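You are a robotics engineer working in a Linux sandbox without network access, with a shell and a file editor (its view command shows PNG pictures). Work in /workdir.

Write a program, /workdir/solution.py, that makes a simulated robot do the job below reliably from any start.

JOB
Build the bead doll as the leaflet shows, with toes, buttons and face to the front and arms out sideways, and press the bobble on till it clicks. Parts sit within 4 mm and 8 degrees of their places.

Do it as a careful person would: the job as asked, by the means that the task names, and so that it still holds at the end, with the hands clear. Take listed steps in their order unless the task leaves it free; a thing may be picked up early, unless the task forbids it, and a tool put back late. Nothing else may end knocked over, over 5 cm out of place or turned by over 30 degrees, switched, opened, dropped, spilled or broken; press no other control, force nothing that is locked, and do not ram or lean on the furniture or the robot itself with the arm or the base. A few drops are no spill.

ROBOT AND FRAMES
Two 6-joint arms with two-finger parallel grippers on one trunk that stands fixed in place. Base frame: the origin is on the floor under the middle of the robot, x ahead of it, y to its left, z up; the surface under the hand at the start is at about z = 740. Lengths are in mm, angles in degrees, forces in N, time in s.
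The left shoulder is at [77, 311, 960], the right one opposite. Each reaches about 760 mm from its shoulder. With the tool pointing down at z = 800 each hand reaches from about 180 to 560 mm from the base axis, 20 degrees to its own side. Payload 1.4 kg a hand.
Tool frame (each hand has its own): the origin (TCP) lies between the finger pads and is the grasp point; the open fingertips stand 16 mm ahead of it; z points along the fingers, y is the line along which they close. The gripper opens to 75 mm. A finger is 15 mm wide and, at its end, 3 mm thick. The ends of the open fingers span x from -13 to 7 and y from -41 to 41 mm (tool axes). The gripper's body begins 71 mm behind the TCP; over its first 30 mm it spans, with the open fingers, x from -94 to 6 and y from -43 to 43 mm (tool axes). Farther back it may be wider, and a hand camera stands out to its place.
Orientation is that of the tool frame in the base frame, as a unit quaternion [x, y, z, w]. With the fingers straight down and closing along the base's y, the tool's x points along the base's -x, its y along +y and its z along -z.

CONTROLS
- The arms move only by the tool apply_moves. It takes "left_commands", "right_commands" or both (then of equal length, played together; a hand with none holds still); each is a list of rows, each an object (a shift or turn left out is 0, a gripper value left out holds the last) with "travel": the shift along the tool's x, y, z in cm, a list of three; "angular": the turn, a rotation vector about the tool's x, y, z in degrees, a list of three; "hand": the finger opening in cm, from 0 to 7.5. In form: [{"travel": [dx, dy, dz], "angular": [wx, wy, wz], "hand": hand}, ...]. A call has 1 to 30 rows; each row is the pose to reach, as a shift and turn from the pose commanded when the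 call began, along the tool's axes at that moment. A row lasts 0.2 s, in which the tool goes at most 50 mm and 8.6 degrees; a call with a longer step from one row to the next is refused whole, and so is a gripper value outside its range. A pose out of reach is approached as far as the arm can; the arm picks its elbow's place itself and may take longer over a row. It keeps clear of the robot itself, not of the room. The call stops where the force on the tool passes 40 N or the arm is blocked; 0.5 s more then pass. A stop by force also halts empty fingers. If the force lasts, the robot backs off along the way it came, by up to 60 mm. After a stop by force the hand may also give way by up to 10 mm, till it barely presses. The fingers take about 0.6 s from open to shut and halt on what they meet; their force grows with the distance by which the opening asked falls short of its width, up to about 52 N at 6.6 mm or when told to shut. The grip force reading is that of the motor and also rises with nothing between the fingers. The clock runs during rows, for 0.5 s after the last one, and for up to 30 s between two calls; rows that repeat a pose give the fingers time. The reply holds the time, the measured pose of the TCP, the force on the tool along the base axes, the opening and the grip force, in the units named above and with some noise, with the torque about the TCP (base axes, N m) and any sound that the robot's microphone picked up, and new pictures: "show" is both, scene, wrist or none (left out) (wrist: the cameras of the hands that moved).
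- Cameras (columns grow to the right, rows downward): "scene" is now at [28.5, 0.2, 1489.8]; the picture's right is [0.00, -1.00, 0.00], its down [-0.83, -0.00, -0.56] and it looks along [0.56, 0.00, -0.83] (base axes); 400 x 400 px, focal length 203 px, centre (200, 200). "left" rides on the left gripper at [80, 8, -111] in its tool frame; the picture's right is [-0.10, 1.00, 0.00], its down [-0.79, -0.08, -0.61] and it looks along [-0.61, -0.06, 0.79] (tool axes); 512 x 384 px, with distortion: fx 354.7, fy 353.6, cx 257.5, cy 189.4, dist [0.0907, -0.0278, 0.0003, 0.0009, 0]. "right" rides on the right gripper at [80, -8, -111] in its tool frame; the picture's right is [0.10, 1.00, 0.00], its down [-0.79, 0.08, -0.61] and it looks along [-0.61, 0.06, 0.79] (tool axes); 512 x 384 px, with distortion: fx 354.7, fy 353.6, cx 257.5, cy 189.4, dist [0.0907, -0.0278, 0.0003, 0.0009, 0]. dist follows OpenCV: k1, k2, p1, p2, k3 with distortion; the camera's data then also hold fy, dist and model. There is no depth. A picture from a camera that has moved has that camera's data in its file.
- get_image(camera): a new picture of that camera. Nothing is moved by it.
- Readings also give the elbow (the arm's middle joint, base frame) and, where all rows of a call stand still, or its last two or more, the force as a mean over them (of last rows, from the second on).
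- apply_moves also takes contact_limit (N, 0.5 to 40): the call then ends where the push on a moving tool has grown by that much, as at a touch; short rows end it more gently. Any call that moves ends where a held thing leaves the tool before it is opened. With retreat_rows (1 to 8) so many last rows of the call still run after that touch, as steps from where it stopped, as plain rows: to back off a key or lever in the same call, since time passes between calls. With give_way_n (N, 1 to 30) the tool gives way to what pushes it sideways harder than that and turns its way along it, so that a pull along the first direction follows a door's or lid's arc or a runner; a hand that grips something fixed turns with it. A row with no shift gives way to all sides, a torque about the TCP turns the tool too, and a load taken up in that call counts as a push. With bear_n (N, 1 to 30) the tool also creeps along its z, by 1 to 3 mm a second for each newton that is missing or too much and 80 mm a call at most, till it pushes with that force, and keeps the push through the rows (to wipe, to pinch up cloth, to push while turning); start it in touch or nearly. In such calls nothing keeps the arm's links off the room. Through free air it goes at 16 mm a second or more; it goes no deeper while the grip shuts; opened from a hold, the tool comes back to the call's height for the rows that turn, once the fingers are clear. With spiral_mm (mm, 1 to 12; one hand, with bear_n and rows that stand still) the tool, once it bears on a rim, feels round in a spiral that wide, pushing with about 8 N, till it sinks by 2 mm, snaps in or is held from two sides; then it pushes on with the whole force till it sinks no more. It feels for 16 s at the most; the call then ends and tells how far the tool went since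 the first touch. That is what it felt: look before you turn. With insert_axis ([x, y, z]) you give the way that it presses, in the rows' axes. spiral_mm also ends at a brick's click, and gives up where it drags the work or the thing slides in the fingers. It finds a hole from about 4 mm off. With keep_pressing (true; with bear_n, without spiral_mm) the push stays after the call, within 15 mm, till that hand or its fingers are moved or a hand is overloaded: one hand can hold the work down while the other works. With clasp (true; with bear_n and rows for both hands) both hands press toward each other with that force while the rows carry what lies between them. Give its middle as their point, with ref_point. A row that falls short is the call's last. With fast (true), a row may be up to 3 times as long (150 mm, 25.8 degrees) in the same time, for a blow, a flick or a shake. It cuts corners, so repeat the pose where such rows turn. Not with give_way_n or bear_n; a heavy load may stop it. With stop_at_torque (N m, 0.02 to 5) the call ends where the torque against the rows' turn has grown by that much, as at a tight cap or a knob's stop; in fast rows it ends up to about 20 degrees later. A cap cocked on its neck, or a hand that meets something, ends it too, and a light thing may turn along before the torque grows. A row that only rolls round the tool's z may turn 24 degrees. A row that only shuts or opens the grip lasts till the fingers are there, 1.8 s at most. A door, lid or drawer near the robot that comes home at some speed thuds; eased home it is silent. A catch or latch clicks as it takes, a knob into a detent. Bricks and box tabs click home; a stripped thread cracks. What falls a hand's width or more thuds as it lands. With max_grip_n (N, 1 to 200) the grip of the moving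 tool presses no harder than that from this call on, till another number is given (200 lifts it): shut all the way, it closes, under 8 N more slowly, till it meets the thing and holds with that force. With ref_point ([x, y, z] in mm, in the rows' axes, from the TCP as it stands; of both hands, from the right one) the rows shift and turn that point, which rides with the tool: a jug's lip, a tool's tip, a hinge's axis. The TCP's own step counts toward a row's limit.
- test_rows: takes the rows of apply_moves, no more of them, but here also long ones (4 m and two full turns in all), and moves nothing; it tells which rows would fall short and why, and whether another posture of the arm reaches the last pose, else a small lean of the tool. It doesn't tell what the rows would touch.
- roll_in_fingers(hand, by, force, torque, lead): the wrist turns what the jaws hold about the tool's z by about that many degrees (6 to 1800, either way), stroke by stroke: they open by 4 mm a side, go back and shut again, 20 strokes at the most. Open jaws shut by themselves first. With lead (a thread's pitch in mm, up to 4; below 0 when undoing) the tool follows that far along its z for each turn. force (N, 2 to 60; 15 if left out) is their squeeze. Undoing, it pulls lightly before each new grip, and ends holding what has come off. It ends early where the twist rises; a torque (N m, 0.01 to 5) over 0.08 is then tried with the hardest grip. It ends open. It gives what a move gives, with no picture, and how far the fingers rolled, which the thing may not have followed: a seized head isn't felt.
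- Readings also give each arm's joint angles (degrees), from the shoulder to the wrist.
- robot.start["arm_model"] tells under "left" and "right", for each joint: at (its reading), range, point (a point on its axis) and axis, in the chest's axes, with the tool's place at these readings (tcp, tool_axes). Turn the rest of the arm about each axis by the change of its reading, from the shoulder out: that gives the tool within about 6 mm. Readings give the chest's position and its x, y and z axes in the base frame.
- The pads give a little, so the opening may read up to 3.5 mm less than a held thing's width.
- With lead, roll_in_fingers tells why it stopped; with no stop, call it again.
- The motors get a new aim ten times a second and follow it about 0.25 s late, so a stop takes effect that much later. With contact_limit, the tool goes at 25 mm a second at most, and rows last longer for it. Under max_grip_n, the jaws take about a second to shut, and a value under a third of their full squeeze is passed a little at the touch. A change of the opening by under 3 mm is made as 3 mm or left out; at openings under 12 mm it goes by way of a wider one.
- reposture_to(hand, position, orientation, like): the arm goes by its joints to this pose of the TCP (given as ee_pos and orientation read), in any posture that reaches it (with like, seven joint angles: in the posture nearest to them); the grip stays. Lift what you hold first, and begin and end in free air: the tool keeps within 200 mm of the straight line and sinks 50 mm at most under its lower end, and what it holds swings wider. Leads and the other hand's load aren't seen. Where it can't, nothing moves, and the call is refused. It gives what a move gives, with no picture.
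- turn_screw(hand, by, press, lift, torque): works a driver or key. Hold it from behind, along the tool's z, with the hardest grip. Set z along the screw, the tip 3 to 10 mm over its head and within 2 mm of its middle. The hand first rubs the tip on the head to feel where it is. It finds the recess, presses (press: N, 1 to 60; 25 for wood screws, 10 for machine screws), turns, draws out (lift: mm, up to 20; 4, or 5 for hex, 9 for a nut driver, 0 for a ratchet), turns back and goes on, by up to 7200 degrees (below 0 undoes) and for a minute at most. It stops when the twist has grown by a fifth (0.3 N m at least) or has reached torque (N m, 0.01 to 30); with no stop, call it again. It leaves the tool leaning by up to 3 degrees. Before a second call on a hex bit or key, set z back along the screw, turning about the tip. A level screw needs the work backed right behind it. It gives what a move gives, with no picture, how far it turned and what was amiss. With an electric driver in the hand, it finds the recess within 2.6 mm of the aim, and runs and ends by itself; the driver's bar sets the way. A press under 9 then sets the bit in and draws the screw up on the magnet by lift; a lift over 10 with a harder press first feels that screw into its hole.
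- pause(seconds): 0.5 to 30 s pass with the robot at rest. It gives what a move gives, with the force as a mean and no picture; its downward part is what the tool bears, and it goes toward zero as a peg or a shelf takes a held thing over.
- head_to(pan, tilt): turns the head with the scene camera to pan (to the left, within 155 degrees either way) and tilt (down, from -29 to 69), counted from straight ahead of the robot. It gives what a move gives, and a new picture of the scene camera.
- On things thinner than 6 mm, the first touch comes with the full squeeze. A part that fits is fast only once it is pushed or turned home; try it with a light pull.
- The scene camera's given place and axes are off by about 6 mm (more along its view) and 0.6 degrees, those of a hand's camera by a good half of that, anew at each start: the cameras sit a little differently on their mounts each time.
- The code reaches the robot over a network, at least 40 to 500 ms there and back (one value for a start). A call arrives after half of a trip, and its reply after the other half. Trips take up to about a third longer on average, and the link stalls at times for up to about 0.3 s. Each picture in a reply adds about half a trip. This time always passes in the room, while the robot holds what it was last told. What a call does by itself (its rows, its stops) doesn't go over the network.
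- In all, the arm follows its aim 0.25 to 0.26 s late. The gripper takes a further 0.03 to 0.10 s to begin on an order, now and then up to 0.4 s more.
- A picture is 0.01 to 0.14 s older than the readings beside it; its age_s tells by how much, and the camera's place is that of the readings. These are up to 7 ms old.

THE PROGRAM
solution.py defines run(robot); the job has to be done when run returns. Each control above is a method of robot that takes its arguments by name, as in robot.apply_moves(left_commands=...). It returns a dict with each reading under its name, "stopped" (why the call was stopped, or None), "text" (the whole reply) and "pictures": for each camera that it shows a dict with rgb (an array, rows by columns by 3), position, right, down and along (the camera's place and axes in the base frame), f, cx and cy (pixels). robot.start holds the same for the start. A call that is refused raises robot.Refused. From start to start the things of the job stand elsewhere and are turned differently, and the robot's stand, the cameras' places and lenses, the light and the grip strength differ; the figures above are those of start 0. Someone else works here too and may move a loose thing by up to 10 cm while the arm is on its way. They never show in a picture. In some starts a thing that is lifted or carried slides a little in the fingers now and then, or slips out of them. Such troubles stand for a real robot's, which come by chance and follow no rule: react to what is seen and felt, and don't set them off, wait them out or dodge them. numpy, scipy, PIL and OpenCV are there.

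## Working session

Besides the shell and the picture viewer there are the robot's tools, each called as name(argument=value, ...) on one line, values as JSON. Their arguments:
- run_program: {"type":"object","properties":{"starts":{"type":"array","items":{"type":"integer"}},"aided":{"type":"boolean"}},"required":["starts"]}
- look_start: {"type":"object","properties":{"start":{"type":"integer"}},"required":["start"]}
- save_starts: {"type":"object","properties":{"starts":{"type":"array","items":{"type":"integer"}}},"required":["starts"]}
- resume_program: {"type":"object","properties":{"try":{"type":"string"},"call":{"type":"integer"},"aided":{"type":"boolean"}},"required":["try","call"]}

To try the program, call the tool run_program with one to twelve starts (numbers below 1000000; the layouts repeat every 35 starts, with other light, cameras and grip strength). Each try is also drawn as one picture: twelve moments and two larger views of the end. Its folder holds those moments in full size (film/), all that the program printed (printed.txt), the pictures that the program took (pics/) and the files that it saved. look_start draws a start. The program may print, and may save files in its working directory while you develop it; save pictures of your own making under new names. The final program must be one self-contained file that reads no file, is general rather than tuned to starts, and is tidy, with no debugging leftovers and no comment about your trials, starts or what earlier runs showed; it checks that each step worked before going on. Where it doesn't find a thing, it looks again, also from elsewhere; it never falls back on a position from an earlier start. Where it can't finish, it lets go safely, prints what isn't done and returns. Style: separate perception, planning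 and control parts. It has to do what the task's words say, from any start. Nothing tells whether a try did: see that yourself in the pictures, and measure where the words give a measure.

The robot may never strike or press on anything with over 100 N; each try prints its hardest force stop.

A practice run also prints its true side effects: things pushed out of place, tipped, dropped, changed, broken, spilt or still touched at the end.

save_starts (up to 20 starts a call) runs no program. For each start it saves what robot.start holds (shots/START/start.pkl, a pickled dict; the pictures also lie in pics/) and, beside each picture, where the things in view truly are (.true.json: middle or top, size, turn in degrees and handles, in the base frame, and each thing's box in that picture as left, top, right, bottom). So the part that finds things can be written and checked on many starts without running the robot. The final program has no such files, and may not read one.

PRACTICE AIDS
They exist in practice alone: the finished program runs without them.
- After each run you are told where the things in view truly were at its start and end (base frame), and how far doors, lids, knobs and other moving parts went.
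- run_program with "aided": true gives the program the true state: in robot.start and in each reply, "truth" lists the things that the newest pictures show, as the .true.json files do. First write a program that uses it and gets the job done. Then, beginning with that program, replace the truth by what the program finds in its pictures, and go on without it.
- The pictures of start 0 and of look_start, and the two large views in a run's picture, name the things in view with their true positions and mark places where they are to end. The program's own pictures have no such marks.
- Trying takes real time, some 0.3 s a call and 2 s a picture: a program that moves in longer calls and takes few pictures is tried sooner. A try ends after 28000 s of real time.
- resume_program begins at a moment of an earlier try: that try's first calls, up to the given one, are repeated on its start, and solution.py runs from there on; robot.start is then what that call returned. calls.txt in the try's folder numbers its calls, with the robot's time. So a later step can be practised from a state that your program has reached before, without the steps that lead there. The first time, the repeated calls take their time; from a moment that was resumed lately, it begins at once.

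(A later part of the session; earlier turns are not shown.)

```bash
cd /workdir; cat src/planning.py
```

```text
from world import *
from scipy.spatial import cKDTree
from scipy.spatial.distance import cdist
import heapq
# ---- begin
# ======================================================================================
# Planning, part 1: free space and ways through it. The robot is a set of balls (x, y, z, radius).
# ======================================================================================
def balls(points, radius):
    points = np.reshape(points, (-1, 3))
    return np.c_[points, np.full(len(points), radius)]


def thinned(points, spacing):
    return points[np.unique(np.round(points / spacing), axis=0, return_index=True)[1]]


@lru_cache(None)
def finger_balls():
    tip, root = finger_shape(0)[2:]
    return np.vstack([balls(thinned(tip.skin(2.5), 1.8), 0.8), balls(thinned(root.skin(4.5), 4.5), 1.6)])


def hand_balls(side, opening, fine=True):
    camera, half = np.array(CAMERA_BOX[side]), opening / 2
    body = [balls([(-44, 0, z) for z in range(-110, -200, -22)], 36), balls(camera, 22),
            balls(np.linspace((-10, 0, -122), camera, 5), 16)]
    if not fine:
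        return np.vstack([*body, *[balls([(x, sign * (half + y), z) for sign in (-1, 1)], radius) for x, y, z, radius in
                                   ((-5, 2, 2, 17), (-18, 8, -28, 30), (-15, 12, -68, 32), (-70, 12, -70, 34))]])
    finger = finger_balls() + [0, half, 0, 0]
    palm = [(x, y, -77) for x in np.linspace(-88, 0, 9) for y in np.linspace(-half - 19, half + 19, 9)]
    return np.vstack([finger, finger * [1, -1, 1, 1], balls(palm, 13), *body])


def link_balls(arm, q):
    """Balls along the arm, from the foot of its shoulder to the wrist."""
    _, points, axes = arm.chain.forward(q + arm.bend(q))
    foot, shoulder, elbow, knuckle = np.moveaxis(points[..., :4, :], -2, 0)
    wrist, swing = apply(arm.chain.pose(q + arm.bend(q)), np.array([[-44, 0, -166.3]]))[..., 0, :], axes[..., 4, :]
    centres = [foot - 50 * Z, foot, *np.linspace(shoulder, elbow, 7), *np.linspace(elbow, knuckle, 7)[1:],
               (knuckle + wrist) / 2 + 45 * swing, wrist + 60 * swing, wrist]
    return apply(arm.base(), np.stack(centres, -2)), np.array([62] * 3 + [46] * 6 + [42] * 6 + [38] * 3)


class Space:
    """What one arm has to keep clear of: the parts, the furniture, and the robot itself."""

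    AROUND = turn(Z, np.arange(0.0, 360.0, 10.0))[:, :2, 0]
    # The links of one arm keep this much farther from the other arm than their balls tell.
    BERTH = np.r_[np.full(15, 24.0), 12, 12, 12]

    def __init__(self, world, side, without=(), other_posture=None):
        self.side, self.arm = side, world.arms[side]
        standing = [body for body in world.bodies if body.holder != side and body not in without]
        self.tree = cKDTree(np.vstack([np.zeros(3), *[apply(world.pose_of(body), skin_points(body.kind))
                                                      for body in standing]]))
        corners = [world.pose_of(body)[:2, 3] for body in world.bodies] + [(60, 300), (60, -300), (420, 0)]
        self.extent = (np.array(corners) @ self.AROUND.T).max(0)
        other = world.arms[opposite(side)]
        q = other.q if other_posture is None else other_posture
        hand, (links, radii) = hand_balls(opposite(side), other.opening, False), link_balls(other, q)
        self.other = np.vstack([apply(other.tool(q), hand[:, :3]), links]), np.r_[hand[:, 3], radii + self.BERTH]

    def room_gaps(self, points, radii):
        """Clearance to what is not modelled: the leaflet leans back behind the parts, and the robot's stand is near."""
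        x, y, z = np.moveaxis(points, -1, 0)
        outside = (points[..., :2] @ self.AROUND.T - self.extent).max(-1)
        leaflet = np.maximum(0.84 * (75 + 0.65 * (z - TABLE) - outside), z - 1040)
        plate = np.hypot(np.maximum(x - 159, 0), np.maximum(np.abs(z - 826) - 30, 0))
        under = np.hypot(np.maximum(x - 115, 0), np.maximum(z - 826, 0))
        stand = np.minimum(np.minimum(plate, under), np.maximum(x - 50, np.abs(y) - 130)) - radii
        return np.minimum(leaflet - radii, np.maximum(stand - 10, stand / 5)).min(-1)

    def limbs(self, q, opening):
        """For each posture: the centres of the balls of the hand and then of the arm, and their radii."""
        hand, (links, radii) = hand_balls(self.side, opening, False), link_balls(self.arm, q)
        return apply(self.arm.tool(q), hand[:, :3]), hand[:, 3], links, radii

    def apart(self, q, opening):
        """For each posture: the clearance to the other arm."""
        hand, hand_radii, links, radii = self.limbs(q, opening)
        radii = np.r_[hand_radii, (radii + self.BERTH)[8:]]
        return self.between(np.concatenate([hand, links[:, 8:]], 1), radii, *self.other)

    def gaps(self, q, opening, load=None, reach=16.0):
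        """For each posture: the clearance of the arm and its load to the parts, up to reach, and to the table."""
        fine, (hand, hand_radii, links, link_radii) = hand_balls(self.side, opening), self.limbs(q, opening)
        if load is not None:
            fine = np.vstack([fine, balls(apply(load.place, thinned(skin_points(load.kind), 4.0)), 1.5)])
        body, radii = np.concatenate([hand, links[:, 8:]], 1), np.r_[hand_radii, link_radii[8:]]
        gaps = np.minimum(self.room_gaps(body, radii), self.apart(q, opening) - 12)
        own = np.linalg.norm(hand[:, :, None] - links[:, None, :8], axis=-1) - hand_radii[:, None] - link_radii[:8]
        gaps = np.minimum(np.minimum(gaps, own.min((1, 2)) - 4), reach)
        points, small = apply(self.arm.tool(q), fine[:, :3]), fine[:, 3] < 5
        for group, sizes in ((points[:, small], fine[small, 3]), (points[:, ~small], fine[~small, 3] + 4),
                             (links[:, 8:], link_radii[8:] + 5)):
            live = gaps > 0
            distance = self.tree.query(group[live], distance_upper_bound=reach + sizes.max())[0]
            gaps[live] = np.minimum(gaps[live], (distance - sizes).min(1, initial=reach))
        low = np.hstack([points[..., 2] - (fine[:, 3] + 6) * ~small, links[..., 2] - link_radii]).min(1)
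        return gaps, low - TABLE

    @staticmethod
    def between(points, radii, others, other_radii):
        distance = cdist(points.reshape(-1, 3), others).reshape(len(points), -1, len(others))
        return (distance - radii[:, None] - other_radii).min((1, 2))


class Route:
    """The search for a way from one posture to another through free air. The clearance has to grow with the
    distance from both ends, once that is more than narrow. Away from the ends the way keeps to a height."""

    def __init__(self, space, ends, opening, load, narrow, height):
        self.space, self.arm, self.ends, self.opening, self.load = space, space.arm, np.array(ends), opening, load
        self.narrow, self.height, self.chance = narrow, height, np.random.default_rng(0)
        self.end_gaps, self.tools = self.gaps(self.ends), self.arm.tool(self.ends)

    @staticmethod
    def length(a, b):
        return np.linalg.norm((a - b) * [7, 8, 6, 4, 3, 1.5], axis=-1)

    def gaps(self, q):
        return np.minimum(*self.space.gaps(q, self.opening, self.load, 25.0))

    def high(self, q):
        at, tips = self.arm.tool(q)[:, :3, 3], self.tools[:, :3, 3]
        ramps = tips[:, 2] - 12 + 0.7 * np.maximum(cdist(at[:, :2], tips[:, :2]) - 25, 0)
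        return at[:, 2] > np.minimum(ramps.min(1), TABLE + self.height)

    def needed(self, q):
        beyond = np.maximum(self.length(q[:, None], self.ends) - self.narrow, 0)
        return np.minimum(20, (self.end_gaps - 2 + 0.05 * beyond).min(1))

    def free(self, a, b):
        way = np.linspace(b, a, int(self.length(a, b) / 14) + 2)
        return self.high(way).all() and all((self.gaps(way[k::4]) >= self.needed(way[k::4])).all()
                                            for k in range(min(4, len(way))))

    def over(self):
        """A way by one or two postures above the ends, or None."""
        backs = unit(np.cross(Z, self.tools[:, :3, 1]))
        nodes, room = self.arm.posture(np.vstack([shifted(self.tools, Z * up + backs * back) for back in (0, 60)
                                                  for up in (0, 45, 90, 135, 180) if up or back]))
        nodes, known = np.vstack([self.ends, nodes[(room > 2) & self.high(nodes) & (self.gaps(nodes) > 20)]]), {}
        lengths = self.length(nodes[:, None], nodes)
        totals = lengths[0, 2:, None] + 0.8 * lengths[2:, 2:] + lengths[1, 2:]
        for a, b in np.array(np.unravel_index(totals.ravel().argsort(), totals.shape)).T + 2:
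            edges = [(0, a), (1, b), (a, b)][:2 + (a != b)]
            if all(known.get(edge, True) for edge in edges):
                for edge in edges:
                    known[edge] = edge in known or self.free(*nodes[list(edge)])
                    if not known[edge]:
                        break
                else:
                    return [nodes[a], nodes[b], self.ends[1]][int(a == b):]

    def grown(self, rounds):
        """A way by two random trees that grow towards each other, or None."""
        def nearest(tree, q):
            return tree[self.length(np.array([branch[-1] for branch in tree]), q).argmin()]

        trees = [[[end]] for end in self.ends]
        for count in range(rounds):
            own, other = trees[count % 2], trees[1 - count % 2]
            aside = self.chance.uniform(0.3, 1.8) * self.chance.normal([0, -12, -12, 0, 0, 0], [12, 12, 14, 20, 20, 20])
            target = own[0][0] + self.chance.uniform(-0.2, 1.0) * (other[0][0] - own[0][0]) + aside
            target = np.clip(target, self.arm.chain.low + 10, self.arm.chain.high - 6)
            branch = nearest(own, target)
            share = min(1, self.chance.uniform(40, 260) / self.length(target, branch[-1]))
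            step = branch[-1] + share * (target - branch[-1])
            if self.free(branch[-1], step):
                own.append([*branch, step])
                meeting = nearest(other, step)
                if self.free(step, meeting[-1]):
                    return self.shortened((own[-1] + meeting[::-1])[::1 - count % 2 * 2])

    def shortened(self, way):
        if len(way) < 3:
            return way[1:]
        skip = next((k for k in range(len(way) - 1, 1, -1) if self.free(way[0], way[k])), 1)
        return [way[skip], *self.shortened(way[skip:])]

    def solve(self, rounds):
        return [self.ends[1]] if self.free(*self.ends) else self.over() or self.grown(rounds)


def viewpoints(world, side, other_posture, targets, across=None, facing=None, near=190.0):
    """Postures from which a hand's camera sees some points well, each with a cost. The line of sight is to be
    at right angles to across, or opposite to facing, if these are given."""
    arm, space, middle = world.arms[side], Space(world, side, (), other_posture), targets.mean(0)
    grid = np.meshgrid(np.arange(0, 360, 15.0), [-30, -15, 0, 15, 30, 45, 60], [22.0, 33.0], [-18.0, 0.0, 18.0],
                       near + np.array([0, 35, 70, 110, 160]))
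    heading, pitch, ahead, aside, distance = (values.ravel() for values in grid)
    axes = tool_axes(heading, pitch)
    sight = (axes @ turn(Y, -ahead) @ turn(X, aside))[:, :, 2]
    cameras = middle - distance[:, None] * sight
    q, room = arm.posture(pose(cameras - axes @ arm.mount()[:3, 3], axes))
    cost = (distance / 100 + np.abs(aside) / 60 + ((sight[:, 2] + 0.5) / 0.35) ** 2 + np.clip(12 - room, 0, 12) / 12
            + np.linalg.norm(q - arm.q, axis=1) / 400)
    if across is not None:
        cost += 3 * (unit(sight[:, :2]) @ unit(across[:2])) ** 2
    if facing is not None:
        cost += 3 * (1 + unit(sight[:, :2]) @ unit(facing[:2]))
    usable = np.flatnonzero((room > 4) & ((ahead < 30) | (aside == 0)))
    usable = usable[np.argsort(cost[usable])][:400]
    other = world.arms[opposite(side)]
    screens = [(other.tool(other_posture), finger_shape(round(other.opening)) + palm_shape(round(other.opening)))]
    screens += [(pose(), [STAND])]
    screens += [(body.place, bulk(body.kind)) for body in world.bodies
                if not body.holder and 45 < np.linalg.norm(body.place[:3, 3] - middle) < 130]
    found = []
    for batch in np.array_split(usable, len(usable) // 40 + 1):
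        for k in batch[np.minimum(*space.gaps(q[batch], OPEN)) > 14] if len(batch) else ():
            offsets = targets - cameras[k]
            hit = cast([(shifted(place, -cameras[k]), solids) for place, solids in screens], unit(offsets))[0]
            hidden = np.mean(hit < np.linalg.norm(offsets, axis=1) - 3)
            found.append((cost[k] + 5 * hidden + max(0, 60 - space.apart(q[k][None], OPEN)[0]) / 15, k))
        if len(found) > 25:
            break
    return [(cost, side, q[k]) for cost, k in sorted(found)[:4]]


# ======================================================================================
# Planning, part 2: grips, and the fewest moves that bring a part to where it belongs
# ======================================================================================
PAD = np.array([0.0, 0.0, 10.5])
AZIMUTHS = np.arange(0.0, 360.0, 10.0)

# A way to grip: the point between the pads, the width there, the height under which the fingertips may not go,
# how far the fingers may close off the part's x (or y), a lean of the axis that is gripped round, how far the
# fingers stay back, and a cost.
Hold = namedtuple("Hold", "centre width floor off_x off_y lean back cost", defaults=(0, 180, -1, 0, 0, 0))
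HOLDS = {
    "shoe": [Hold((0, 0, 8), 20.4, 0, 20), Hold((0, -9.7, 6), 39.8, 0, -1, 0, cost=6.0),
             Hold((0, 0, 8), 21.0, 0, 40, cost=8.0)],
    "stocking": [Hold((0, 0, 24), 18), Hold((0, 0, 11), 18, cost=3.0), Hold((0, 0, 33), 18, cost=3.0),
                 Hold((0, 0, 31.5), 18, back=3.5, cost=9.0)],
    "skirt": [Hold((0, 0, 100), 5.8), Hold((0, 0, 125), 5.8, cost=0.4)],
    "flounce": [Hold((0, 0, 4), 49.7)],
    "sash": [Hold((0, 0, 4), 28.4)],
    "bodice": [Hold((0, 0, 25), 30.8, 0, -1, 50)],
    "arm": [Hold((0, 0, 7.4), 19.2, -9, -1, 40), Hold((0, 0, 7.4), 14.8, -99, 0, lean=90, back=1, cost=1.5),
            Hold((0, 0, 7.4), 17.2, -99, 30, lean=90, back=1, cost=6.0),
            Hold((3, 0, 7.4), 25.5, 0, 40, cost=9.0),
            Hold((18, 0, -15.6), 8.4, -99, lean=-9.3, back=2, cost=1.5),
            Hold((18.9, 0, -21), 8.4, -99, lean=-9.3, back=2, cost=1.5),
            Hold((18.2, 0, -17), 8.4, -99, 20, lean=-9.3, back=4.5, cost=5.0)],
    "ruff": [Hold((0, 0, 4), 41)],
    "head": [Hold((0, 0, 15.8), 38)],
    "wig": [Hold((0, 0, 13), 45.8, 0, 20), Hold((0, 0, 22), 43.0, 16, cost=14.0)],
    "hat": [Hold((0, 0, 10), 29.6, 3), Hold((0, 0, 1), 54, -9, cost=6.0)],
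    "bobble": [Hold((0, 0, 8.5), 19.4)],
}


class Grips:
    """Poses of the tool in a part's frame, by column (a hold and a pitch) and azimuth."""

    def __init__(self, kind, pitches):
        tools, self.widths, costs = [], [], []
        tree, top = cKDTree(skin_points(kind)), skin_points(kind)[:, 2].max()
        for hold in HOLDS[kind]:
            off_x = np.abs(AZIMUTHS % 180 - 90)
            allowed = (off_x <= hold.off_x) | (90 - off_x <= hold.off_y)
            hand = hand_balls("left", hold.width + 9)
            for pitch in pitches:
                tool = pose(hold.centre, turn(Y, hold.lean) @ tool_axes(AZIMUTHS, pitch)) @ pose(-PAD - hold.back * Z)
                tips = apply(tool[0], np.array([(x, 0, FINGER[0][0]) for x in FINGER[0][1:3]]))[:, 2]
                tool = shifted(tool, Z * max(0, hold.floor + 1.8 - tips.min()) * (-45 < pitch < 75))
                tool = shifted(tool, Z * min(0, top - 1.8 - tips.max()) * (not -135 < pitch < 135))
                gaps = (tree.query(apply(tool, hand[:, :3]), distance_upper_bound=45)[0] - hand[:, 3]).min(1)
                tools.append(tool)
                self.widths.append(hold.width)
                costs.append(np.where(allowed & (gaps > 1.0), hold.cost + 2 / np.maximum(gaps, 0.1) - 0.5, np.inf))
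        self.tools, self.costs = np.array(tools), np.array(costs)


@lru_cache(None)
def grips(kind, all_round):
    pitches = np.arange(-180.0, 180.0, 10.0) if all_round else np.arange(-30.0, 71.0, 10.0)
    return Grips(kind, np.r_[pitches, 45, 55, 57.5])


class Stop:
    """A pose in which a part can be let go. It is reached straight down from rise, and may drop the last bit.
    A peg is given as the part that it belongs to and the height of its tip."""

    def __init__(self, place, rise=35.0, cost=0.0, drop=0.0, peg=None):
        self.place, self.rise, self.cost, self.drop, self.peg = place, rise, cost, drop, peg

    def shares_peg(self, other):
        return bool(self.peg and other.peg and self.peg[0] is other.peg[0]
                    and np.linalg.norm(self.place[:2, 3] - other.place[:2, 3]) < 13)


Grasp = namedtuple("Grasp", "cost side grip width")
# A move ends at a stop, or in the air where the other hand takes the part with its own grasp.
Move = namedtuple("Move", "cost grasp place stop drop taker", defaults=(None, 0.0, None))


class Journey:
    """The search for the cheapest sequence of moves of a part, by either hand, by way of stops."""

    LEG = 6.0

    def __init__(self, world, body, start, goals, parking):
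        self.world, self.body, self.round = world, body, not KINDS[body.kind].period
        self.spaces = [Space(world, side, [body], parking[opposite(side)]) for side in SIDES]
        table = grips(body.kind, body.fallen or body.kind == "arm")
        self.tools, self.widths, self.grip_costs = table.tools, np.array(table.widths), table.costs
        if body.holder:
            self.tools = np.vstack([self.tools, (upright((0, 0, 0), AZIMUTHS) @ inverse(body.place))[None]])
            self.widths = np.r_[self.widths, body.width]
            self.grip_costs = np.vstack([self.grip_costs, np.where((AZIMUTHS == 0) | self.round, 0, np.inf)])
        # An arm that is held askew by its limb binds on a peg.
        self.skews = (self.tools[..., 0, 1] / 0.55) ** 4 * (self.widths[:, None] < 9) * (body.kind == "arm")
        self.start, self.goals = start, goals
        self.stops, self.costs, self.drops, self.checked = [], {}, {}, {}
        self.add([start] * bool(start) + goals)

    def add(self, stops):
        """Cost of each grip of each hand at these stops, as far as reach and earlier trouble go."""
        for stop in stops:
            tools = stop.place @ self.tools
            costs = np.full((2, *self.grip_costs.shape), np.inf)
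            likely = np.isfinite(self.grip_costs) & (tools[..., 2, 2] < 0.05) & (np.abs(tools[..., 2, 1]) < 0.45)
            tools = tools[likely]
            pitch = np.degrees(np.arctan2(-tools[:, 2, 0], -tools[:, 2, 2]))
            for k, space in enumerate(self.spaces):
                room = space.arm.posture(np.array([shifted(tools, Z * h) for h in (0, stop.rise + 8)]))[1].min(0)
                cost = (self.grip_costs[likely] + ((pitch - 25) / 55) ** 2) / 2 + 8 / np.maximum(room, 1)
                cost += self.skews[likely] * (4.0 if stop is self.start else 2.0) * bool(stop.peg)
                for side, tool in self.body.troubles:
                    alike = np.abs((tools - tool)[:, :3] * [1, 1, 1, 0.008]).max((1, 2)) < 0.4
                    cost += 3.0 * alike * (side == space.side)
                costs[k][likely] = np.where(room > (2.5 if self.body.holder else 4), cost, np.inf)
            self.stops.append(stop)
            self.costs[stop], self.drops[stop] = costs, np.zeros(costs.shape)
            self.checked[stop] = ~np.isfinite(costs)

    def check(self, stop, side, column):
        """Add the cost of tight room, for all azimuths of one column."""
        space, picked = self.spaces[side], (side, column, ~self.checked[stop][side, column])
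        tools = (stop.place @ self.tools[column])[picked[2]]
        short = [2.0, 4.0] * bool(self.body.holder)
        heights = np.r_[0, short, np.arange(12, stop.drop + 1, 12.0), max(stop.drop + min(stop.rise, 20), 4)]
        q = space.arm.posture(np.vstack([shifted(tools, Z * height) for height in heights]))[0]
        gaps, table = np.reshape(space.gaps(q, self.widths[column] + 4, reach=10.0), (2, len(heights), -1))
        gaps = np.minimum.accumulate(np.where(table > 0.6, gaps, -1)[::-1])[::-1][:-1]
        falls = (heights * np.where(heights < 5, 1.2, 0.04))[:-1, None]
        extra = np.where(gaps > (-0.5 if self.body.holder else 0.7), 4 / np.maximum(gaps, 0.25) + falls, np.inf)
        self.costs[stop][picked] += extra.min(0)
        self.drops[stop][picked] = heights[extra.argmin(0)]
        self.checked[stop][side, column] = True

    def exact(self, stop):
        for side, column in np.argwhere(~self.checked[stop].all(-1)):
            self.check(stop, side, column)
        return self.costs[stop]

    def cheapest(self):
        """The best way by the costs known so far, as (stop, index of the grip) for each taking and leaving."""
        full = np.array([self.costs[stop] for stop in self.stops])
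        costs = (full.min(-1, keepdims=True) if self.round else full).reshape(len(self.stops), -1)
        own = np.array([stop.cost for stop in self.stops])
        remaining, onward = np.where([stop in self.goals for stop in self.stops], own, np.inf), {}
        for _ in range(5 if len(self.stops) > len(self.goals) + 1 - bool(self.body.holder) else 0):
            arriving = costs + remaining[:, None]
            leaving = costs + arriving.min(0) + self.LEG + own[:, None]
            for k in np.flatnonzero(leaving.min(1) < remaining - 1e-6):
                if self.stops[k] not in (self.start, *self.goals):
                    remaining[k], onward[k] = leaving[k].min(), leaving[k].argmin()
        arriving = costs + remaining[:, None]
        shape = (*full.shape[1:3], 1 if self.round else len(AZIMUTHS))
        if self.start:
            grip = (costs[0] + arriving.min(0)).argmin()
            total, visits = costs[0, grip] + arriving[:, grip].min(), [(0, grip)]
        else:
            grip = np.ravel_multi_index((SIDES.index(self.body.holder), shape[1] - 1, 0), shape)
            total, visits = arriving[:, grip].min(), []
        while np.isfinite(total):
            k = arriving[:, grip].argmin()
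            visits.append((k, grip))
            if k not in onward:
                break
            grip = onward[k]
            visits.append((k, grip))
        indices = [(self.stops[k], *np.unravel_index(grip, shape)) for k, grip in visits]
        return total, [(stop, (side, column, self.costs[stop][side, column].argmin() if self.round else azimuth))
                       for stop, side, column, azimuth in indices]

    def solve(self):
        """The first move of the best way, or None."""
        while True:
            total, visits = self.cheapest()
            if not np.isfinite(total):
                return None
            unchecked = [(stop, index) for stop, index in visits if not self.checked[stop][index]]
            for stop, index in unchecked:
                if not self.checked[stop][index]:
                    self.check(stop, *index[:2])
            if not unchecked:
                break
        (_, taken), (stop, left) = visits[0], visits[bool(self.start)]
        grip = self.tools[taken[1:]] if self.start else inverse(self.body.place)
        place = stop.place @ self.tools[left[1:]] @ inverse(grip)
        return Move(total, Grasp(0.0, SIDES[left[0]], grip, self.widths[left[1]]), place, stop, self.drops[stop][left])


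@lru_cache(None)
def swept_hand(width):
    """A hand that opens from a width to let a part go: a tree of its fingers' points, and its larger balls."""
    finger = thinned(finger_balls()[finger_balls()[:, 2] > -40, :3], 3.0)
    points = [(finger + Y * (width + slack) / 2) * [1, sign, 1] for sign in (-1, 1) for slack in (0, Relay.SLACK)]
    large = np.vstack([hand_balls(side, width + Relay.SLACK, False) for side in SIDES])
    return cKDTree(np.vstack(points)), large[large[:, 2] < -50]


class Relay:
    """The search for a way to pass a part from hand to hand, as often as needed, between taking and leaving it."""

    SLACK, STAND_OFF, PASS = 16.0, 72.0, 5.5

    def __init__(self, journey):
        self.journey, self.world, self.body = journey, journey.world, journey.body
        self.chance = np.random.default_rng(len(self.body.troubles))

    def some(self, costs, count):
        """So many cheap grasps for each hand, with some variety."""
        grasps = []
        for side, table in zip(SIDES, costs):
            order = (table + self.chance.uniform(0, 2.5, table.shape)).argsort(None)[:count]
            grasps += [Grasp(table[k], side, self.journey.tools[k], self.journey.widths[k[0]])
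                       for k in zip(*np.unravel_index(order, table.shape)) if np.isfinite(table[k])]
        return grasps

    def crowding(self, a, b):
        """The cost of the tight room between two hands that hold the part at once."""
        relative = inverse(a.grip) @ b.grip
        (tree, large), (other_tree, other_large) = swept_hand(a.width), swept_hand(b.width)
        if Space.between(apply(relative, other_large[:, :3])[None], other_large[:, 3], large[:, :3], large[:, 3]) < 15:
            return np.inf
        hand, other = (hand_balls(grasp.side, grasp.width + self.SLACK, False) for grasp in (a, b))
        back = pose(-self.STAND_OFF * Z)
        for apart in (relative @ back, inverse(back) @ relative):
            if Space.between(apply(apart, other[:, :3])[None], other[:, 3], hand[:, :3], hand[:, 3]) < 21:
                return np.inf
        gap = min(tree.query(apply(relative, other_tree.data), distance_upper_bound=14)[0].min(), 14) - 1
        return 14 / gap + relative[2, 2] / 2 - 0.5 if gap > 3 else np.inf

    def meeting(self, a, b):
        """A pose of the part in which both hands get at it with room to spare, or None."""
        places = pose(self.chance.uniform((280, -140, 880), (480, 220, 1100), (6000, 3)),
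                      Rotation.from_quat(self.chance.normal(size=(6000, 4))).as_matrix())
        places = places[np.linalg.norm(places[:, :2, 3] - self.world.of_kind("plinth")[0].place[:2, 3], axis=1) > 100]
        q, room = zip(*[self.world.arms[grasp.side].posture(places @ grasp.grip @ pose(-back * Z))
                        for grasp in (a, b) for back in (0, self.STAND_OFF)])
        room = np.min(room, 0)
        for k in np.argsort(places[:, 2, 3] / 25 - np.minimum(room, 22))[:25]:
            ways = [Space(self.world, grasp.side, [self.body], other[k]).gaps(own[k][None], grasp.width + self.SLACK)
                    for grasp, own, other in ((a, q[1], q[2]), (b, q[3], q[0])) if room[k] > 8]
            if ways and np.min(ways) > 7:
                return places[k]

    def grasps(self):
        """Grasps to take the part with, to pass it on with, and to leave it with."""
        journey, body = self.journey, self.body
        known = slice(None, -1 if body.holder else None)
        if body.holder:
            takes = [Grasp(0.0, body.holder, inverse(body.place), body.width)]
        else:
            takes = self.some(journey.exact(journey.start), 30)
        ends = np.min([journey.exact(goal)[:, known] for goal in journey.goals], 0)
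        leaves = self.some(ends.min(-1, keepdims=True) + 0 * AZIMUTHS if journey.round else ends, 60)
        middles = []
        for width in np.unique(journey.widths[known]):
            costs = np.where(journey.widths[known, None] == width, journey.grip_costs[known] / 2, np.inf)
            middles += self.some([costs] * 2, 45)
        return takes, middles, leaves

    def cheapest(self, nodes, takes, leaves, links):
        """The cheapest chain of grasps by their numbers, and its cost. Links are costed only when it matters."""
        sides, axes = np.array([node.side for node in nodes]), np.array([node.grip[:3, 2] for node in nodes])
        ahead = np.full(len(nodes), self.PASS + min(nodes[k].cost for k in leaves))
        ahead[leaves], settled = 0, set()
        queue = sorted((nodes[k].cost + ahead[k], True, (k,)) for k in takes)
        while queue:
            total, costed, chain = heapq.heappop(queue)
            last, link = chain[-1], chain[-2:]
            if last in settled or not np.isfinite(total):
                continue
            if not costed:
                if link not in links:
                    links[link] = self.crowding(*(nodes[k] for k in link))
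                heapq.heappush(queue, (total + links[link], True, chain))
            elif last in leaves:
                return total, chain
            else:
                settled.add(last)
                for k in np.flatnonzero((sides != sides[last]) & (axes @ axes[last] < 0.15)):
                    if k not in takes:
                        onward = total - ahead[last] + self.PASS + nodes[k].cost + ahead[k]
                        heapq.heappush(queue, (onward, False, (*chain, k)))
        return np.inf, ()

    def solve(self):
        """The first move of the cheapest chain of grasps in which the hands can meet, or None."""
        takes, middles, leaves = self.grasps()
        nodes, links, places = [*takes, *middles, *leaves], {}, {}
        for _ in range(50 if takes and leaves else 0):
            total, chain = self.cheapest(nodes, range(len(takes)), range(len(nodes) - len(leaves), len(nodes)), links)
            if not chain:
                return None
            for link in zip(chain, chain[1:]):
                if link not in places:
                    places[link] = self.meeting(*(nodes[k] for k in link))
                if places[link] is None:
                    links[link] = np.inf
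                    break
            else:
                return Move(total, nodes[chain[0]], places[chain[:2]], taker=nodes[chain[1]])
```

```bash
cd /workdir; cat src/doll.py src/hands.py
```

```text
from planning import *
# ---- begin
# ======================================================================================
# Planning, part 3: where the parts belong, and where they may be put down on the way
# ======================================================================================
# The leaflet's steps: the part, the part whose peg it goes on, its place there, and the height of the peg's tip.
Step = namedtuple("Step", "kind support sideways height tip")
STEPS = [Step("shoe", "plinth", 15, 16.0, 85), Step("stocking", "plinth", 15, 31.0, 85),
         Step("skirt", "plinth", 0, 66.7, 85), Step("flounce", "skirt", 0, 40.2, 175),
         Step("sash", "skirt", 0, 55.2, 175), Step("bodice", "skirt", 0, 64.2, 175),
         Step("arm", "bodice", 27, 19.8, 34.1), Step("ruff", "skirt", 0, 100.0, 175),
         Step("head", "skirt", 0, 107.5, 175), Step("wig", "skirt", 0, 113.2, 175),
         Step("hat", "skirt", 0, 146.8, 175), Step("bobble", "skirt", 0, 164.5, 175)]
STEP_OF = {step.kind: step for step in STEPS}
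# How far up in a hollow part its hole begins.
MOUTHS = {"wig": 26.0}
HOVER = 22.0


class Doll:
    def __init__(self, world):
        self.world, self.clicked = world, False
        self.plinth = world.of_kind("plinth")[0]
        if self.plinth.place[0, 1] < 0:
            world.spin(self.plinth, 180.0, 2.0)
        self.plinth.mounted = True
        on_table = [body.place[:2, 3] for body in world.bodies] + [(300, 0), (400, -50), (400, 100)]
        self.table_top = ConvexHull(on_table).equations

    @property
    def parts(self):
        return [self.plinth] + [body for body in self.world.bodies if body.mounted and body is not self.plinth]

    @property
    def front(self):
        return -self.plinth.place[:3, 1]

    def seats(self, kind):
        """The places for a kind of part, each as a stop."""
        step = STEP_OF[kind]
        support = self.world.of_kind(step.support)[0]
        to_front = wrap(yaw_of(self.plinth.place) - yaw_of(support.place))
        free_fall = 0 if KINDS[kind].period or kind == "bobble" else 60
        places = [upright((sign * step.sideways, 0, step.height), to_front + 180.0 * (kind == "arm" and sign < 0))
                  for sign in ((-1, 1) if step.sideways else (0,))]
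        tip = step.tip - step.height
        return [Stop(support.place @ place, tip + HOVER, drop=free_fall, peg=(support, tip)) for place in places]

    def misfit(self, body):
        """How far a part is from the nearest of its seats: sideways, upwards and in yaw."""
        offset = min((inverse(seat.place) @ self.world.pose_of(body) for seat in self.seats(body.kind)),
                     key=lambda offset: np.linalg.norm(offset[:2, 3]))
        period = KINDS[body.kind].period
        yaw = (yaw_of(offset) + body.front + period / 2) % period - period / 2 if period else 0.0
        return np.hypot(*offset[:2, 3]), offset[2, 3], yaw

    def sits(self, body, height=4.0, angle=8.0):
        if not body.mounted or (body.kind == "bobble" and not self.clicked):
            return False
        _, above, yaw = self.misfit(body)
        return abs(above) < height and abs(yaw) < angle

    def next_kind(self):
        """The first kind in the leaflet's order that wants work. A covered part is set right less readily."""
        for number, step in enumerate(STEPS):
            covered = {part.kind for part in self.parts} & {later.kind for later in STEPS[number + 1:]} - {"arm"}
            bodies = self.world.of_kind(step.kind)
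            wanting = [body for body in bodies if not body.mounted
                       or (body.corrections < 4 and not self.sits(body, *((3.6, 6.0) if covered else (2.8, 4.0))))]
            wanting.sort(key=lambda body: (not body.holder, not body.mounted, body.misses, -body.urgency))
            if wanting or len(bodies) < KINDS[step.kind].count:
                return step.kind, wanting
        return None, []

    def undone(self):
        return [kind for kind in STEP_OF if sum(map(self.sits, self.world.of_kind(kind))) < KINDS[kind].count]

    def goals(self, body):
        """The seats that no other part has taken, for each way round that the part may sit."""
        taken = [other.place[:2, 3] for other in self.world.of_kind(body.kind) if other.mounted and other is not body]
        turns = (0.0, 180.0) if KINDS[body.kind].period == 180 else (0.0,)
        return [Stop(seat.place @ upright((0, 0, 0), angle - body.front), seat.rise, drop=seat.drop, peg=seat.peg)
                for seat in self.seats(body.kind) if all(np.linalg.norm(seat.place[:2, 3] - at) > 10 for at in taken)
                for angle in turns]

    def own_seats(self, body):
        """The goals on the peg that a part is on already."""
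        return [goal for goal in self.goals(body) if goal.shares_peg(self.departure(body))]

    def haunts(self, kind):
        """Poses on the doll's pegs in which a part that was let go over them may have come to rest."""
        if not any(body.mounted for body in self.world.of_kind(STEP_OF[kind].support if kind in STEP_OF else None)):
            return []
        yaws = np.arange(0.0, 360.0, 30.0) if kind in SHAPED else [0.0]
        return [seat.place @ upright((0, 0, height), yaw) for seat in self.seats(kind)
                for height in np.arange(0, seat.peg[1], 7.0) for yaw in (yaws if height < 10 else [0.0])]

    def departure(self, body):
        """A part's present pose as a stop, with the height it must be lifted to come off a peg."""
        place, leeway = self.world.pose_of(body), 12.0 if body.mounted or (body.holder and body.pegged) else 4.5
        pegs = [(self.plinth, (0,) if body.kind == "skirt" else (-15, 15), 85)]
        for kind, sideways, tip in (("rest", (-26, 26), 65), ("bodice", (-27, 27), 34.1), ("skirt", (0,), 175)):
            pegs += [(support, sideways, tip) for support in self.world.of_kind(kind) if support is not body]
        for support, sideways, tip in pegs:
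            x, y, z = (inverse(self.world.pose_of(support)) @ place)[:3, 3]
            threaded = 5 < z < tip - MOUTHS.get(body.kind, 0) - 3 and tilt_of(place) < 25
            if threaded and np.hypot(np.abs(x - np.array(sideways)).min(), y) < leeway:
                return Stop(place, tip - z + HOVER, peg=(support, tip - z))
        return Stop(place)

    def adopt(self, body):
        """A part that was found anew belongs to the doll if it is on one of the pegs that are meant for it."""
        if body.kind in STEP_OF and any(support.mounted for support in self.world.of_kind(STEP_OF[body.kind].support)):
            body.mounted = any(self.departure(body).shares_peg(seat) for seat in self.seats(body.kind))

    def follow_plinth(self, before):
        """The plinth was found at a new place, and what stands on it has gone along."""
        self.plinth.mounted, off = True, wrap(yaw_of(before) - yaw_of(self.plinth.place))
        self.world.spin(self.plinth, *((180.0 * (abs(off) > 90), 2.0) if self.plinth.faced else (off, 10.0)))
        self.plinth.faced = True
        for body in self.parts[1:]:
            body.place, body.misses = self.plinth.place @ inverse(before) @ body.place, 0
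        self.world.loosen(self.parts, spread_of(2, 0.02, 0.02, 5))

    def grasped(self, body, side, centre, width):
        """The fingers have closed on a part, and have pushed that point of it to their middle."""
        body.aloft, body.pegged = bool(body.holder), body.mounted
        if body.holder:
            self.world.transfer(body, None)
        tool, before = self.world.arms[side].tool(), body.place
        spread = spread_of(1.0, 0.5, 4.0, 8.0) if body.fallen and not body.aloft else spread_of(0.4, 0.3, 0.6, 3.5)
        self.world.loosen([body], spread, pose(apply(body.place, centre[None])[0]))
        self.world.transfer(body, side)
        self.world.loosen([body], np.diag([0, 3.0, 0, 1.0, 0, 1.0]) ** 2, tool @ pose(PAD))
        self.world.constrain(lambda place: apply(place, centre[None])[0, 1:2], [body], [0.3])
        if body.pegged and body.kind == "arm":
            self.world.constrain(lambda place: (tool @ place - before)[:2, 3], [body], [0.7, 0.7])
        body.mounted, body.width = False, width

    def carried(self, body, slip):
        """A held part may have slid between the pads."""
        spread = np.diag([1.0, 0.1, 1.0, 0.3, 1.5, 0.5]) ** 2 * slip ** 2
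        self.world.loosen([body], spread, self.world.arms[body.holder].tool() @ pose(PAD))

    def dropped(self, body):
        self.world.put(body, upright((*self.world.pose_of(body)[:2, 3], TABLE)), spread_of(1, 1, 1, 1))
        body.misses = 3

    def released(self, body, support, relative):
        """A part has been let go, and has sunk to its place on a peg or on the table."""
        world = self.world
        world.transfer(body, None)
        body.fallen = bool(tilt_of(body.place) > 25 or (body.kind == "arm" and not support))
        body.mounted, body.sought = bool(support and support.mounted), False
        world.loosen([body], spread_of(2.0, 30.0, 2.0 if body.fallen else max(2.0, tilt_of(body.place)), 2.5))
        if support:
            self.rocked()
            relative = relative @ pose(axes=turn(Y, 3.5 * (body.kind == "arm")))
            world.constrain(lambda own, base: step_between(base @ relative, own)[:5],
                            [body, support], [0.5, 0.5, 1.5, 1.0, 1.2])
            for arm in [part for part in self.parts if part.kind == "arm" and body.kind == "bodice"]:
                world.loosen([arm], spread_of(0, 0, 0, 15), body.place)
                world.constrain(lambda own, base: (inverse(base) @ own)[1:2, 3], [arm, body], [0.7])
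        else:
            self.landed(body, relative if body.fallen else pose(TABLE * Z))
            world.loosen([body], spread_of(4, 0, 0, 8) * body.fallen)

    def landed(self, body, like):
        """A part rests on the table, as high and as tilted as this pose."""
        self.world.constrain(lambda own: np.r_[own[2, 3] - like[2, 3], (own[2, :3] - like[2, :3])[:2] * 57],
                             [body], [2, 8, 8] if body.fallen else [0.15, 0.15, 0.15])

    def rocked(self):
        """Work on the doll may have shifted it, leant its spindle, and turned its beads."""
        self.world.loosen(self.parts, spread_of(0.8, 0.02, 0.02, 0.3))
        upper = [part for part in self.parts if part.kind not in ("plinth", "shoe", "stocking")]
        torso = [part for part in upper if part.kind in ("bodice", "arm")]
        for group, spread in ((upper, spread_of(0.3, 0.1, 0.5, 0.5)), (torso, spread_of(0, 0, 0, 2.5))):
            if group:
                self.world.loosen(group, spread, self.world.of_kind("skirt")[0].place)
        for part in self.parts[1:]:
            self.world.loosen([part], spread_of(0.15, 0.05, 0.2, 1.0), part.place)
            part.votes, part.examined = 0.3 * part.votes, False

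    def spots(self, body, count=5):
        """Free places on the table, spread over where the hands reach well."""
        grid = np.stack(np.meshgrid(np.arange(230.0, 600.0, 15.0), np.arange(-260.0, 400.0, 15.0)), -1).reshape(-1, 2)
        grid = grid[(grid @ self.table_top[:, :2].T + self.table_top[:, 2]).max(1) < -5]
        others = [apply(other.place, skin_points(other.kind))[:, :2] for other in self.world.bodies
                  if other is not body and not other.holder]
        room = cKDTree(np.vstack(others)).query(grid)[0] - np.linalg.norm(skin_points(body.kind)[:, :2], axis=1).max()
        room = np.minimum(room, np.linalg.norm(grid - self.plinth.place[:2, 3], axis=1) - 100)
        merit, spots = np.where(room > 8, np.minimum(room, 40) - np.abs(grid[:, 0] - 370) / 12, -np.inf), []
        while len(spots) < count and np.isfinite(merit.max()):
            spots.append(grid[merit.argmax()])
            merit[np.linalg.norm(grid - spots[-1], axis=1) < 85] = -np.inf
        return spots

    def lay_bys(self, body):
        """Stops on the table where a part can be left and gripped anew. An arm cannot stand, and is laid down."""
        if body.kind == "arm":
            lying = pose(axes=body.lay if body.holder else body.place[:3, :3]) @ pose(-middle_of("arm"))
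            ways = [(shifted(lying, Z * (1 - apply(lying, skin_points("arm"))[:, 2].min())), 3.0)] * body.fallen
            ways += [(shifted(way, Z), 2.0) for way in attitudes("arm")[1:3]]
        else:
            ways = [(np.eye(4), 0.0)]
            ways += [(way, 2.0) for way in attitudes(body.kind)[1:] if body.fallen and 70 < tilt_of(way) < 110]
        return [Stop(upright((*spot, TABLE), yaw) @ way, cost=cost) for spot in self.spots(body) for way, cost in ways
                for yaw in (np.arange(0.0, 360.0, 30.0) if KINDS[body.kind].period or cost else [0.0])]

    def burden(self, body):
        """A fallen part that lies on this one, if there is any."""
        cloud = apply(body.place, skin_points(body.kind))
        for other in self.world.bodies:
            if other.fallen and other is not body and not (other.holder or other.misses or body.mounted):
                points = apply(other.place, skin_points(other.kind))
                if points[:, 2].mean() > cloud[:, 2].mean() and cKDTree(cloud[:, :2]).query(points[:, :2])[0].min() < 3:
                    return other

    def cover(self, body):
        """The topmost bead, if it keeps the fingers from the bodice, the head or the wig and can be taken off."""
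        top = max((part for part in self.parts if part.kind != "arm"), key=lambda part: part.place[2, 3])
        if body.kind in ("bodice", "head", "wig") and top is not body and top.kind != "bobble":
            return top

    def neighbour(self, body):
        """The nearest loose part that may be in the fingers' way, if there is any."""
        distances = {other: np.linalg.norm(other.place[:2, 3] - body.place[:2, 3]) for other in self.world.bodies
                     if other is not body and other.kind in STEP_OF and other.loose and not other.misses
                     and (other.fallen or other.kind != "arm")}
        return min((other for other in distances if distances[other] < 110), key=distances.get, default=None)

    def plan_aside(self, body, parking):
        """The move that puts a part down at a free place; at need just as it is held."""
        stops = [stop for stop in self.lay_bys(body)
                 if body.holder or np.linalg.norm(stop.place[:2, 3] - body.place[:2, 3]) > 60]
        if not body.holder:
            return Journey(self.world, body, self.departure(body), stops, parking).solve() if stops else None
        held = pose(axes=self.world.pose_of(body)[:3, :3])
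        held = shifted(held, Z * (1 - apply(held, skin_points(body.kind))[:, 2].min()))
        stops += [Stop(upright((*spot, TABLE), yaw) @ held, cost=20.0, drop=24.0)
                  for spot in self.spots(body) for yaw in np.arange(0.0, 360.0, 30.0)]
        return Journey(self.world, body, None, stops, parking).solve() if stops else None

    def allot(self, bodies, parking):
        """Give each of two parts the seat that makes their moves cheapest; the harder one is to go first."""
        moves = [[self.best_move(body, [goal], parking) for goal in self.goals(body)] for body in bodies]
        costs = np.array([[move.cost if move else 100.0 for move in row] for row in moves])
        crossed = int(costs[0, 1] + costs[1, 0] < costs[0, 0] + costs[1, 1])
        for number, body in enumerate(bodies):
            body.seat = number ^ crossed
            body.urgency = costs[number, body.seat] % 100

    def best_move(self, body, goals, parking):
        """The first move to one of some goals: directly if that is easy, else by lay-bys or from hand to hand."""
        journey = Journey(self.world, body, None if body.holder else self.departure(body), goals, parking)
        moves = [journey.solve()]
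        if (not moves[0] or moves[0].cost > Journey.LEG + 2) and body.kind != "arm":
            journey.add(self.lay_bys(body))
            moves.append(journey.solve())
        if not moves[-1] or moves[-1].cost > 2 * Journey.LEG + 2:
            moves.append(Relay(journey).solve())
        if not any(moves) and body.kind == "arm":
            journey.add(self.lay_bys(body))
            moves.append(journey.solve())
        return min(filter(None, moves), key=lambda move: move.cost, default=None)

    def plan(self, body, parking):
        """The next move of a part towards its seat. One that is on its peg already is turned or lowered there,
        and a head that hides its face is first stood on the table."""
        if body.kind == "head" and body.fallen and not body.faced:
            return self.best_move(body, [stop for stop in self.lay_bys(body) if not stop.cost], parking)
        goals = self.goals(body)
        own = [Stop(goal.place, 0.0, drop=goal.drop, peg=goal.peg) for goal in self.own_seats(body)]
        if own:
            journey = Journey(self.world, body, None if body.holder else Stop(body.place, 0.0), own, parking)
            if KINDS[body.kind].period == 360:
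                journey.add([Stop(own[0].place @ upright((0, 0, 0), yaw), 0.0, peg=own[0].peg)
                             for yaw in range(30, 360, 30)])
            return journey.solve()
        allotted = body.seat is not None and len(goals) == 2 and self.best_move(body, [goals[body.seat]], parking)
        return allotted or self.best_move(body, goals, parking)
from doll import *
from scene import *
from control import *
# ---- begin
# ======================================================================================
# Control, part 2: both hands and their cameras, in the room as the filter knows it
# ======================================================================================
# Poses of the tool as x, y, z, heading and pitch: out of the way, and for pictures of the whole table.
PARKING = {"left": (230, 470, 1030, 20, 10), "right": (230, -470, 1030, -20, 10)}
SURVEY = {"left": [(270, 400, 985, -80, -15), (420, 400, 985, -80, 0), (420, 80, 985, -80, 15), (370, 0, 985, -40, 15),
                   (420, 240, 985, 0, 15), (420, 160, 985, 40, 15), (420, 0, 1040, 80, -30), (420, 160, 1040, 100, -30),
                   (320, 240, 1040, 120, -30)],
          "right": [(420, -320, 985, 80, 15), (420, -80, 985, 80, 15), (270, 80, 985, 60, 15), (270, -160, 985, 20, 0),
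                    (370, -160, 985, -20, 15)]}


class Hands:
    def __init__(self, robot):
        self.scene = Scene(robot.start)
        self.world = self.scene.world
        self.arms = {side: Arm(robot, side) for side in SIDES}
        self.parking = {side: self.fixed_posture(side, PARKING[side]) for side in SIDES}

    def fixed_posture(self, side, values):
        return self.arms[side].chain.solve(pose(values[:3], tool_axes(*values[3:])))[0]

    def stance(self):
        return {side: (arm.q, arm.opening) for side, arm in self.arms.items()}

    def sync(self):
        for side, (q, opening) in self.stance().items():
            self.world.move_arm(side, q, opening)

    def tool(self, side):
        self.sync()
        return self.world.arms[side].tool()

    def posture(self, side, tool):
        """The posture for a pose. An arm that is nearly straight cannot be steered finely, so it stays a bit short."""
        self.sync()
        arm = self.world.arms[side]
        inward = unit((arm.chain.base - tool[:3, 3]) * [1, 1, 0])
        q, room = arm.posture(shifted(tool, np.arange(0.0, 6.0, 0.25)[:, None] * inward))
        first = (q[:, 2] > arm.chain.low[2] + 6.5).argmax()
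        if room[first] < 0:
            raise Trouble(f"a pose is out of the {side} arm's reach")
        return q[first]

    def look(self, side):
        sighting = self.scene.sighting(side, self.arms[side].picture(), self.stance())
        self.scene.take_in([sighting])
        return sighting

    def first_survey(self):
        """Pictures of the whole table from well above it, before anything is known of it."""
        shots = []
        for side in SIDES:
            self.arms[side].follow([self.parking[side]], opening=OPEN)
        for side, arm in self.arms.items():
            for values in SURVEY[side]:
                arm.follow([self.fixed_posture(side, values)])
                shots.append((side, arm.picture(), self.stance()))
                self.scene.learn_light(*shots[-1][:2])
            arm.follow([self.parking[side]])
        return [self.scene.sighting(*shot) for shot in shots]

    def travel(self, side, goal):
        """Go to a posture through free air, high up if that can be done, and say whether a way was found."""
        self.sync()
        arm, load, space = self.arms[side], self.world.held_by(side), Space(self.world, side)
        for narrow, height, rounds in ((0.0, 210.0, 150), (0.0, 0.0, 400), (200.0, 0.0, 1200)):
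            way = Route(space, [arm.q, goal], arm.opening, load, narrow, height).solve(rounds)
            if way is not None:
                arm.follow(way, 25.0 if load else 40.0)
                self.sync()
                return True
        return False

    def go_to(self, side, tool):
        if not self.travel(side, self.posture(side, tool)):
            raise Trouble(f"there is no free way for the {side} arm")

    def draw_near(self, side, tool):
        """Go to a free place some way above a pose, and say whether there is one."""
        self.sync()
        back = unit(np.cross(Z, tool[:3, 1]))
        q, room = self.world.arms[side].posture(shifted(tool, np.array([85 * Z + 20 * back, 65 * Z + 55 * back])))
        free = (room > 3) & (Space(self.world, side).gaps(q, OPEN)[0] > 14)
        return free.any() and self.travel(side, q[free.argmax()])

    def park(self, side):
        arm = self.arms[side]
        if np.abs(arm.q - self.parking[side]).max() > 5 and not self.travel(side, self.parking[side]):
            raise Trouble(f"the {side} arm cannot get out of the way")
        if arm.opening < OPEN - 5 and not self.world.held_by(side):
            arm.set_fingers(OPEN)

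    def view(self, targets, side=None, **wishes):
        """Take a picture of some points from the best place that a given hand, or either free hand, gets to."""
        self.sync()
        options = []
        for option in [side] if side else [option for option in SIDES if not self.world.held_by(option)]:
            other_posture = self.arms[opposite(option)].q if side else self.parking[opposite(option)]
            options += viewpoints(self.world, option, other_posture, targets, **wishes)
        for _, option, goal in sorted(options, key=lambda entry: entry[0]):
            if not side:
                self.park(opposite(option))
            if self.travel(option, goal):
                if self.arms[option].opening < OPEN - 5:
                    self.arms[option].set_fingers(OPEN)
                return self.look(option)

    def settle(self, side, tool, point, across, upward, angle, tries=12):
        """Bring the tool to a pose, judged by a point that rides with it."""
        worst = self.arms[side].settle(self.posture(side, tool), point, across, upward, angle, tries)
        self.sync()
        return worst

    def glide(self, side, tool, point, stride=12.0, across=1.0):
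        """Go to a pose in short steps that keep a point on a straight line."""
        arm, start = self.arms[side], self.tool(side)
        ends = apply(np.array([start, tool]), point[None])[:, 0]
        swing = rotation_vector(tool[:3, :3] @ start[:3, :3].T)
        count = int(max(np.linalg.norm(ends[1] - ends[0]) / stride, np.linalg.norm(swing) / (0.7 * stride))) + 1
        for share in np.arange(1, count + 1) / count:
            middle = ends[0] + share * (ends[1] - ends[0])
            goal = self.posture(side, pose(middle, rotation(share * swing) @ start[:3, :3]) @ pose(-point))
            arm.step(goal, point, across / 2, 2.0, across / 2)
            if (arm.settle(goal, point, across, 3.0, 1.2 * across, tries=3) > 1.7
                    and arm.settle(goal, point, 2 * across, 4.5, 2.4 * across, tries=2) > 1.1):
                raise Trouble(f"the {side} hand is held up")
        self.sync()

    def widest(self, side, tools, width, without=(), most=9.0):
        """The opening round a width that leaves the fingers as much room outside as inside, at all these poses."""
        space, postures = Space(self.world, side, without), np.array([self.posture(side, tool) for tool in tools])
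        for margin in np.arange(most, 2.0, -1.0):
            if space.gaps(postures, min(OPEN, width + 2 * margin), reach=10.0)[0].min() > 0.6 * margin:
                break
        return float(np.clip(width + 2 * margin, 12.5, OPEN))

    def way_out(self, side, body, tool, width):
        """The direction in which open fingers best leave a part, and after how far they are clear of it."""
        self.sync()
        space, cloud = Space(self.world, side, [body]), cKDTree(apply(self.world.pose_of(body), skin_points(body.kind)))
        distances, options = np.arange(3.0, 100.0, 4.0), []
        for out, handicap in ((Z, 0), (unit(np.cross(Z, tool[:3, 1])), 14), (-tool[:3, 2], 10)):
            tools = shifted(tool, distances[:, None] * out)
            shut, opened = ((cloud.query(apply(tools, hand[:, :3]), distance_upper_bound=45)[0] - hand[:, 3]).min(1)
                            for hand in (hand_balls(side, 0), hand_balls(side, width + 9)))
            clear = distances[shut < 0].max(initial=0) + 2
            used = distances < clear + HOVER
            q, room = self.world.arms[side].posture(tools[used])
            gap = min(np.min(space.gaps(q, width + 4, reach=10.0)), opened[used].min(), room.min(), 3.0)
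            options.append((clear + handicap - 20 * gap, out, clear))
        return min(options, key=lambda option: option[0])[1:]
```

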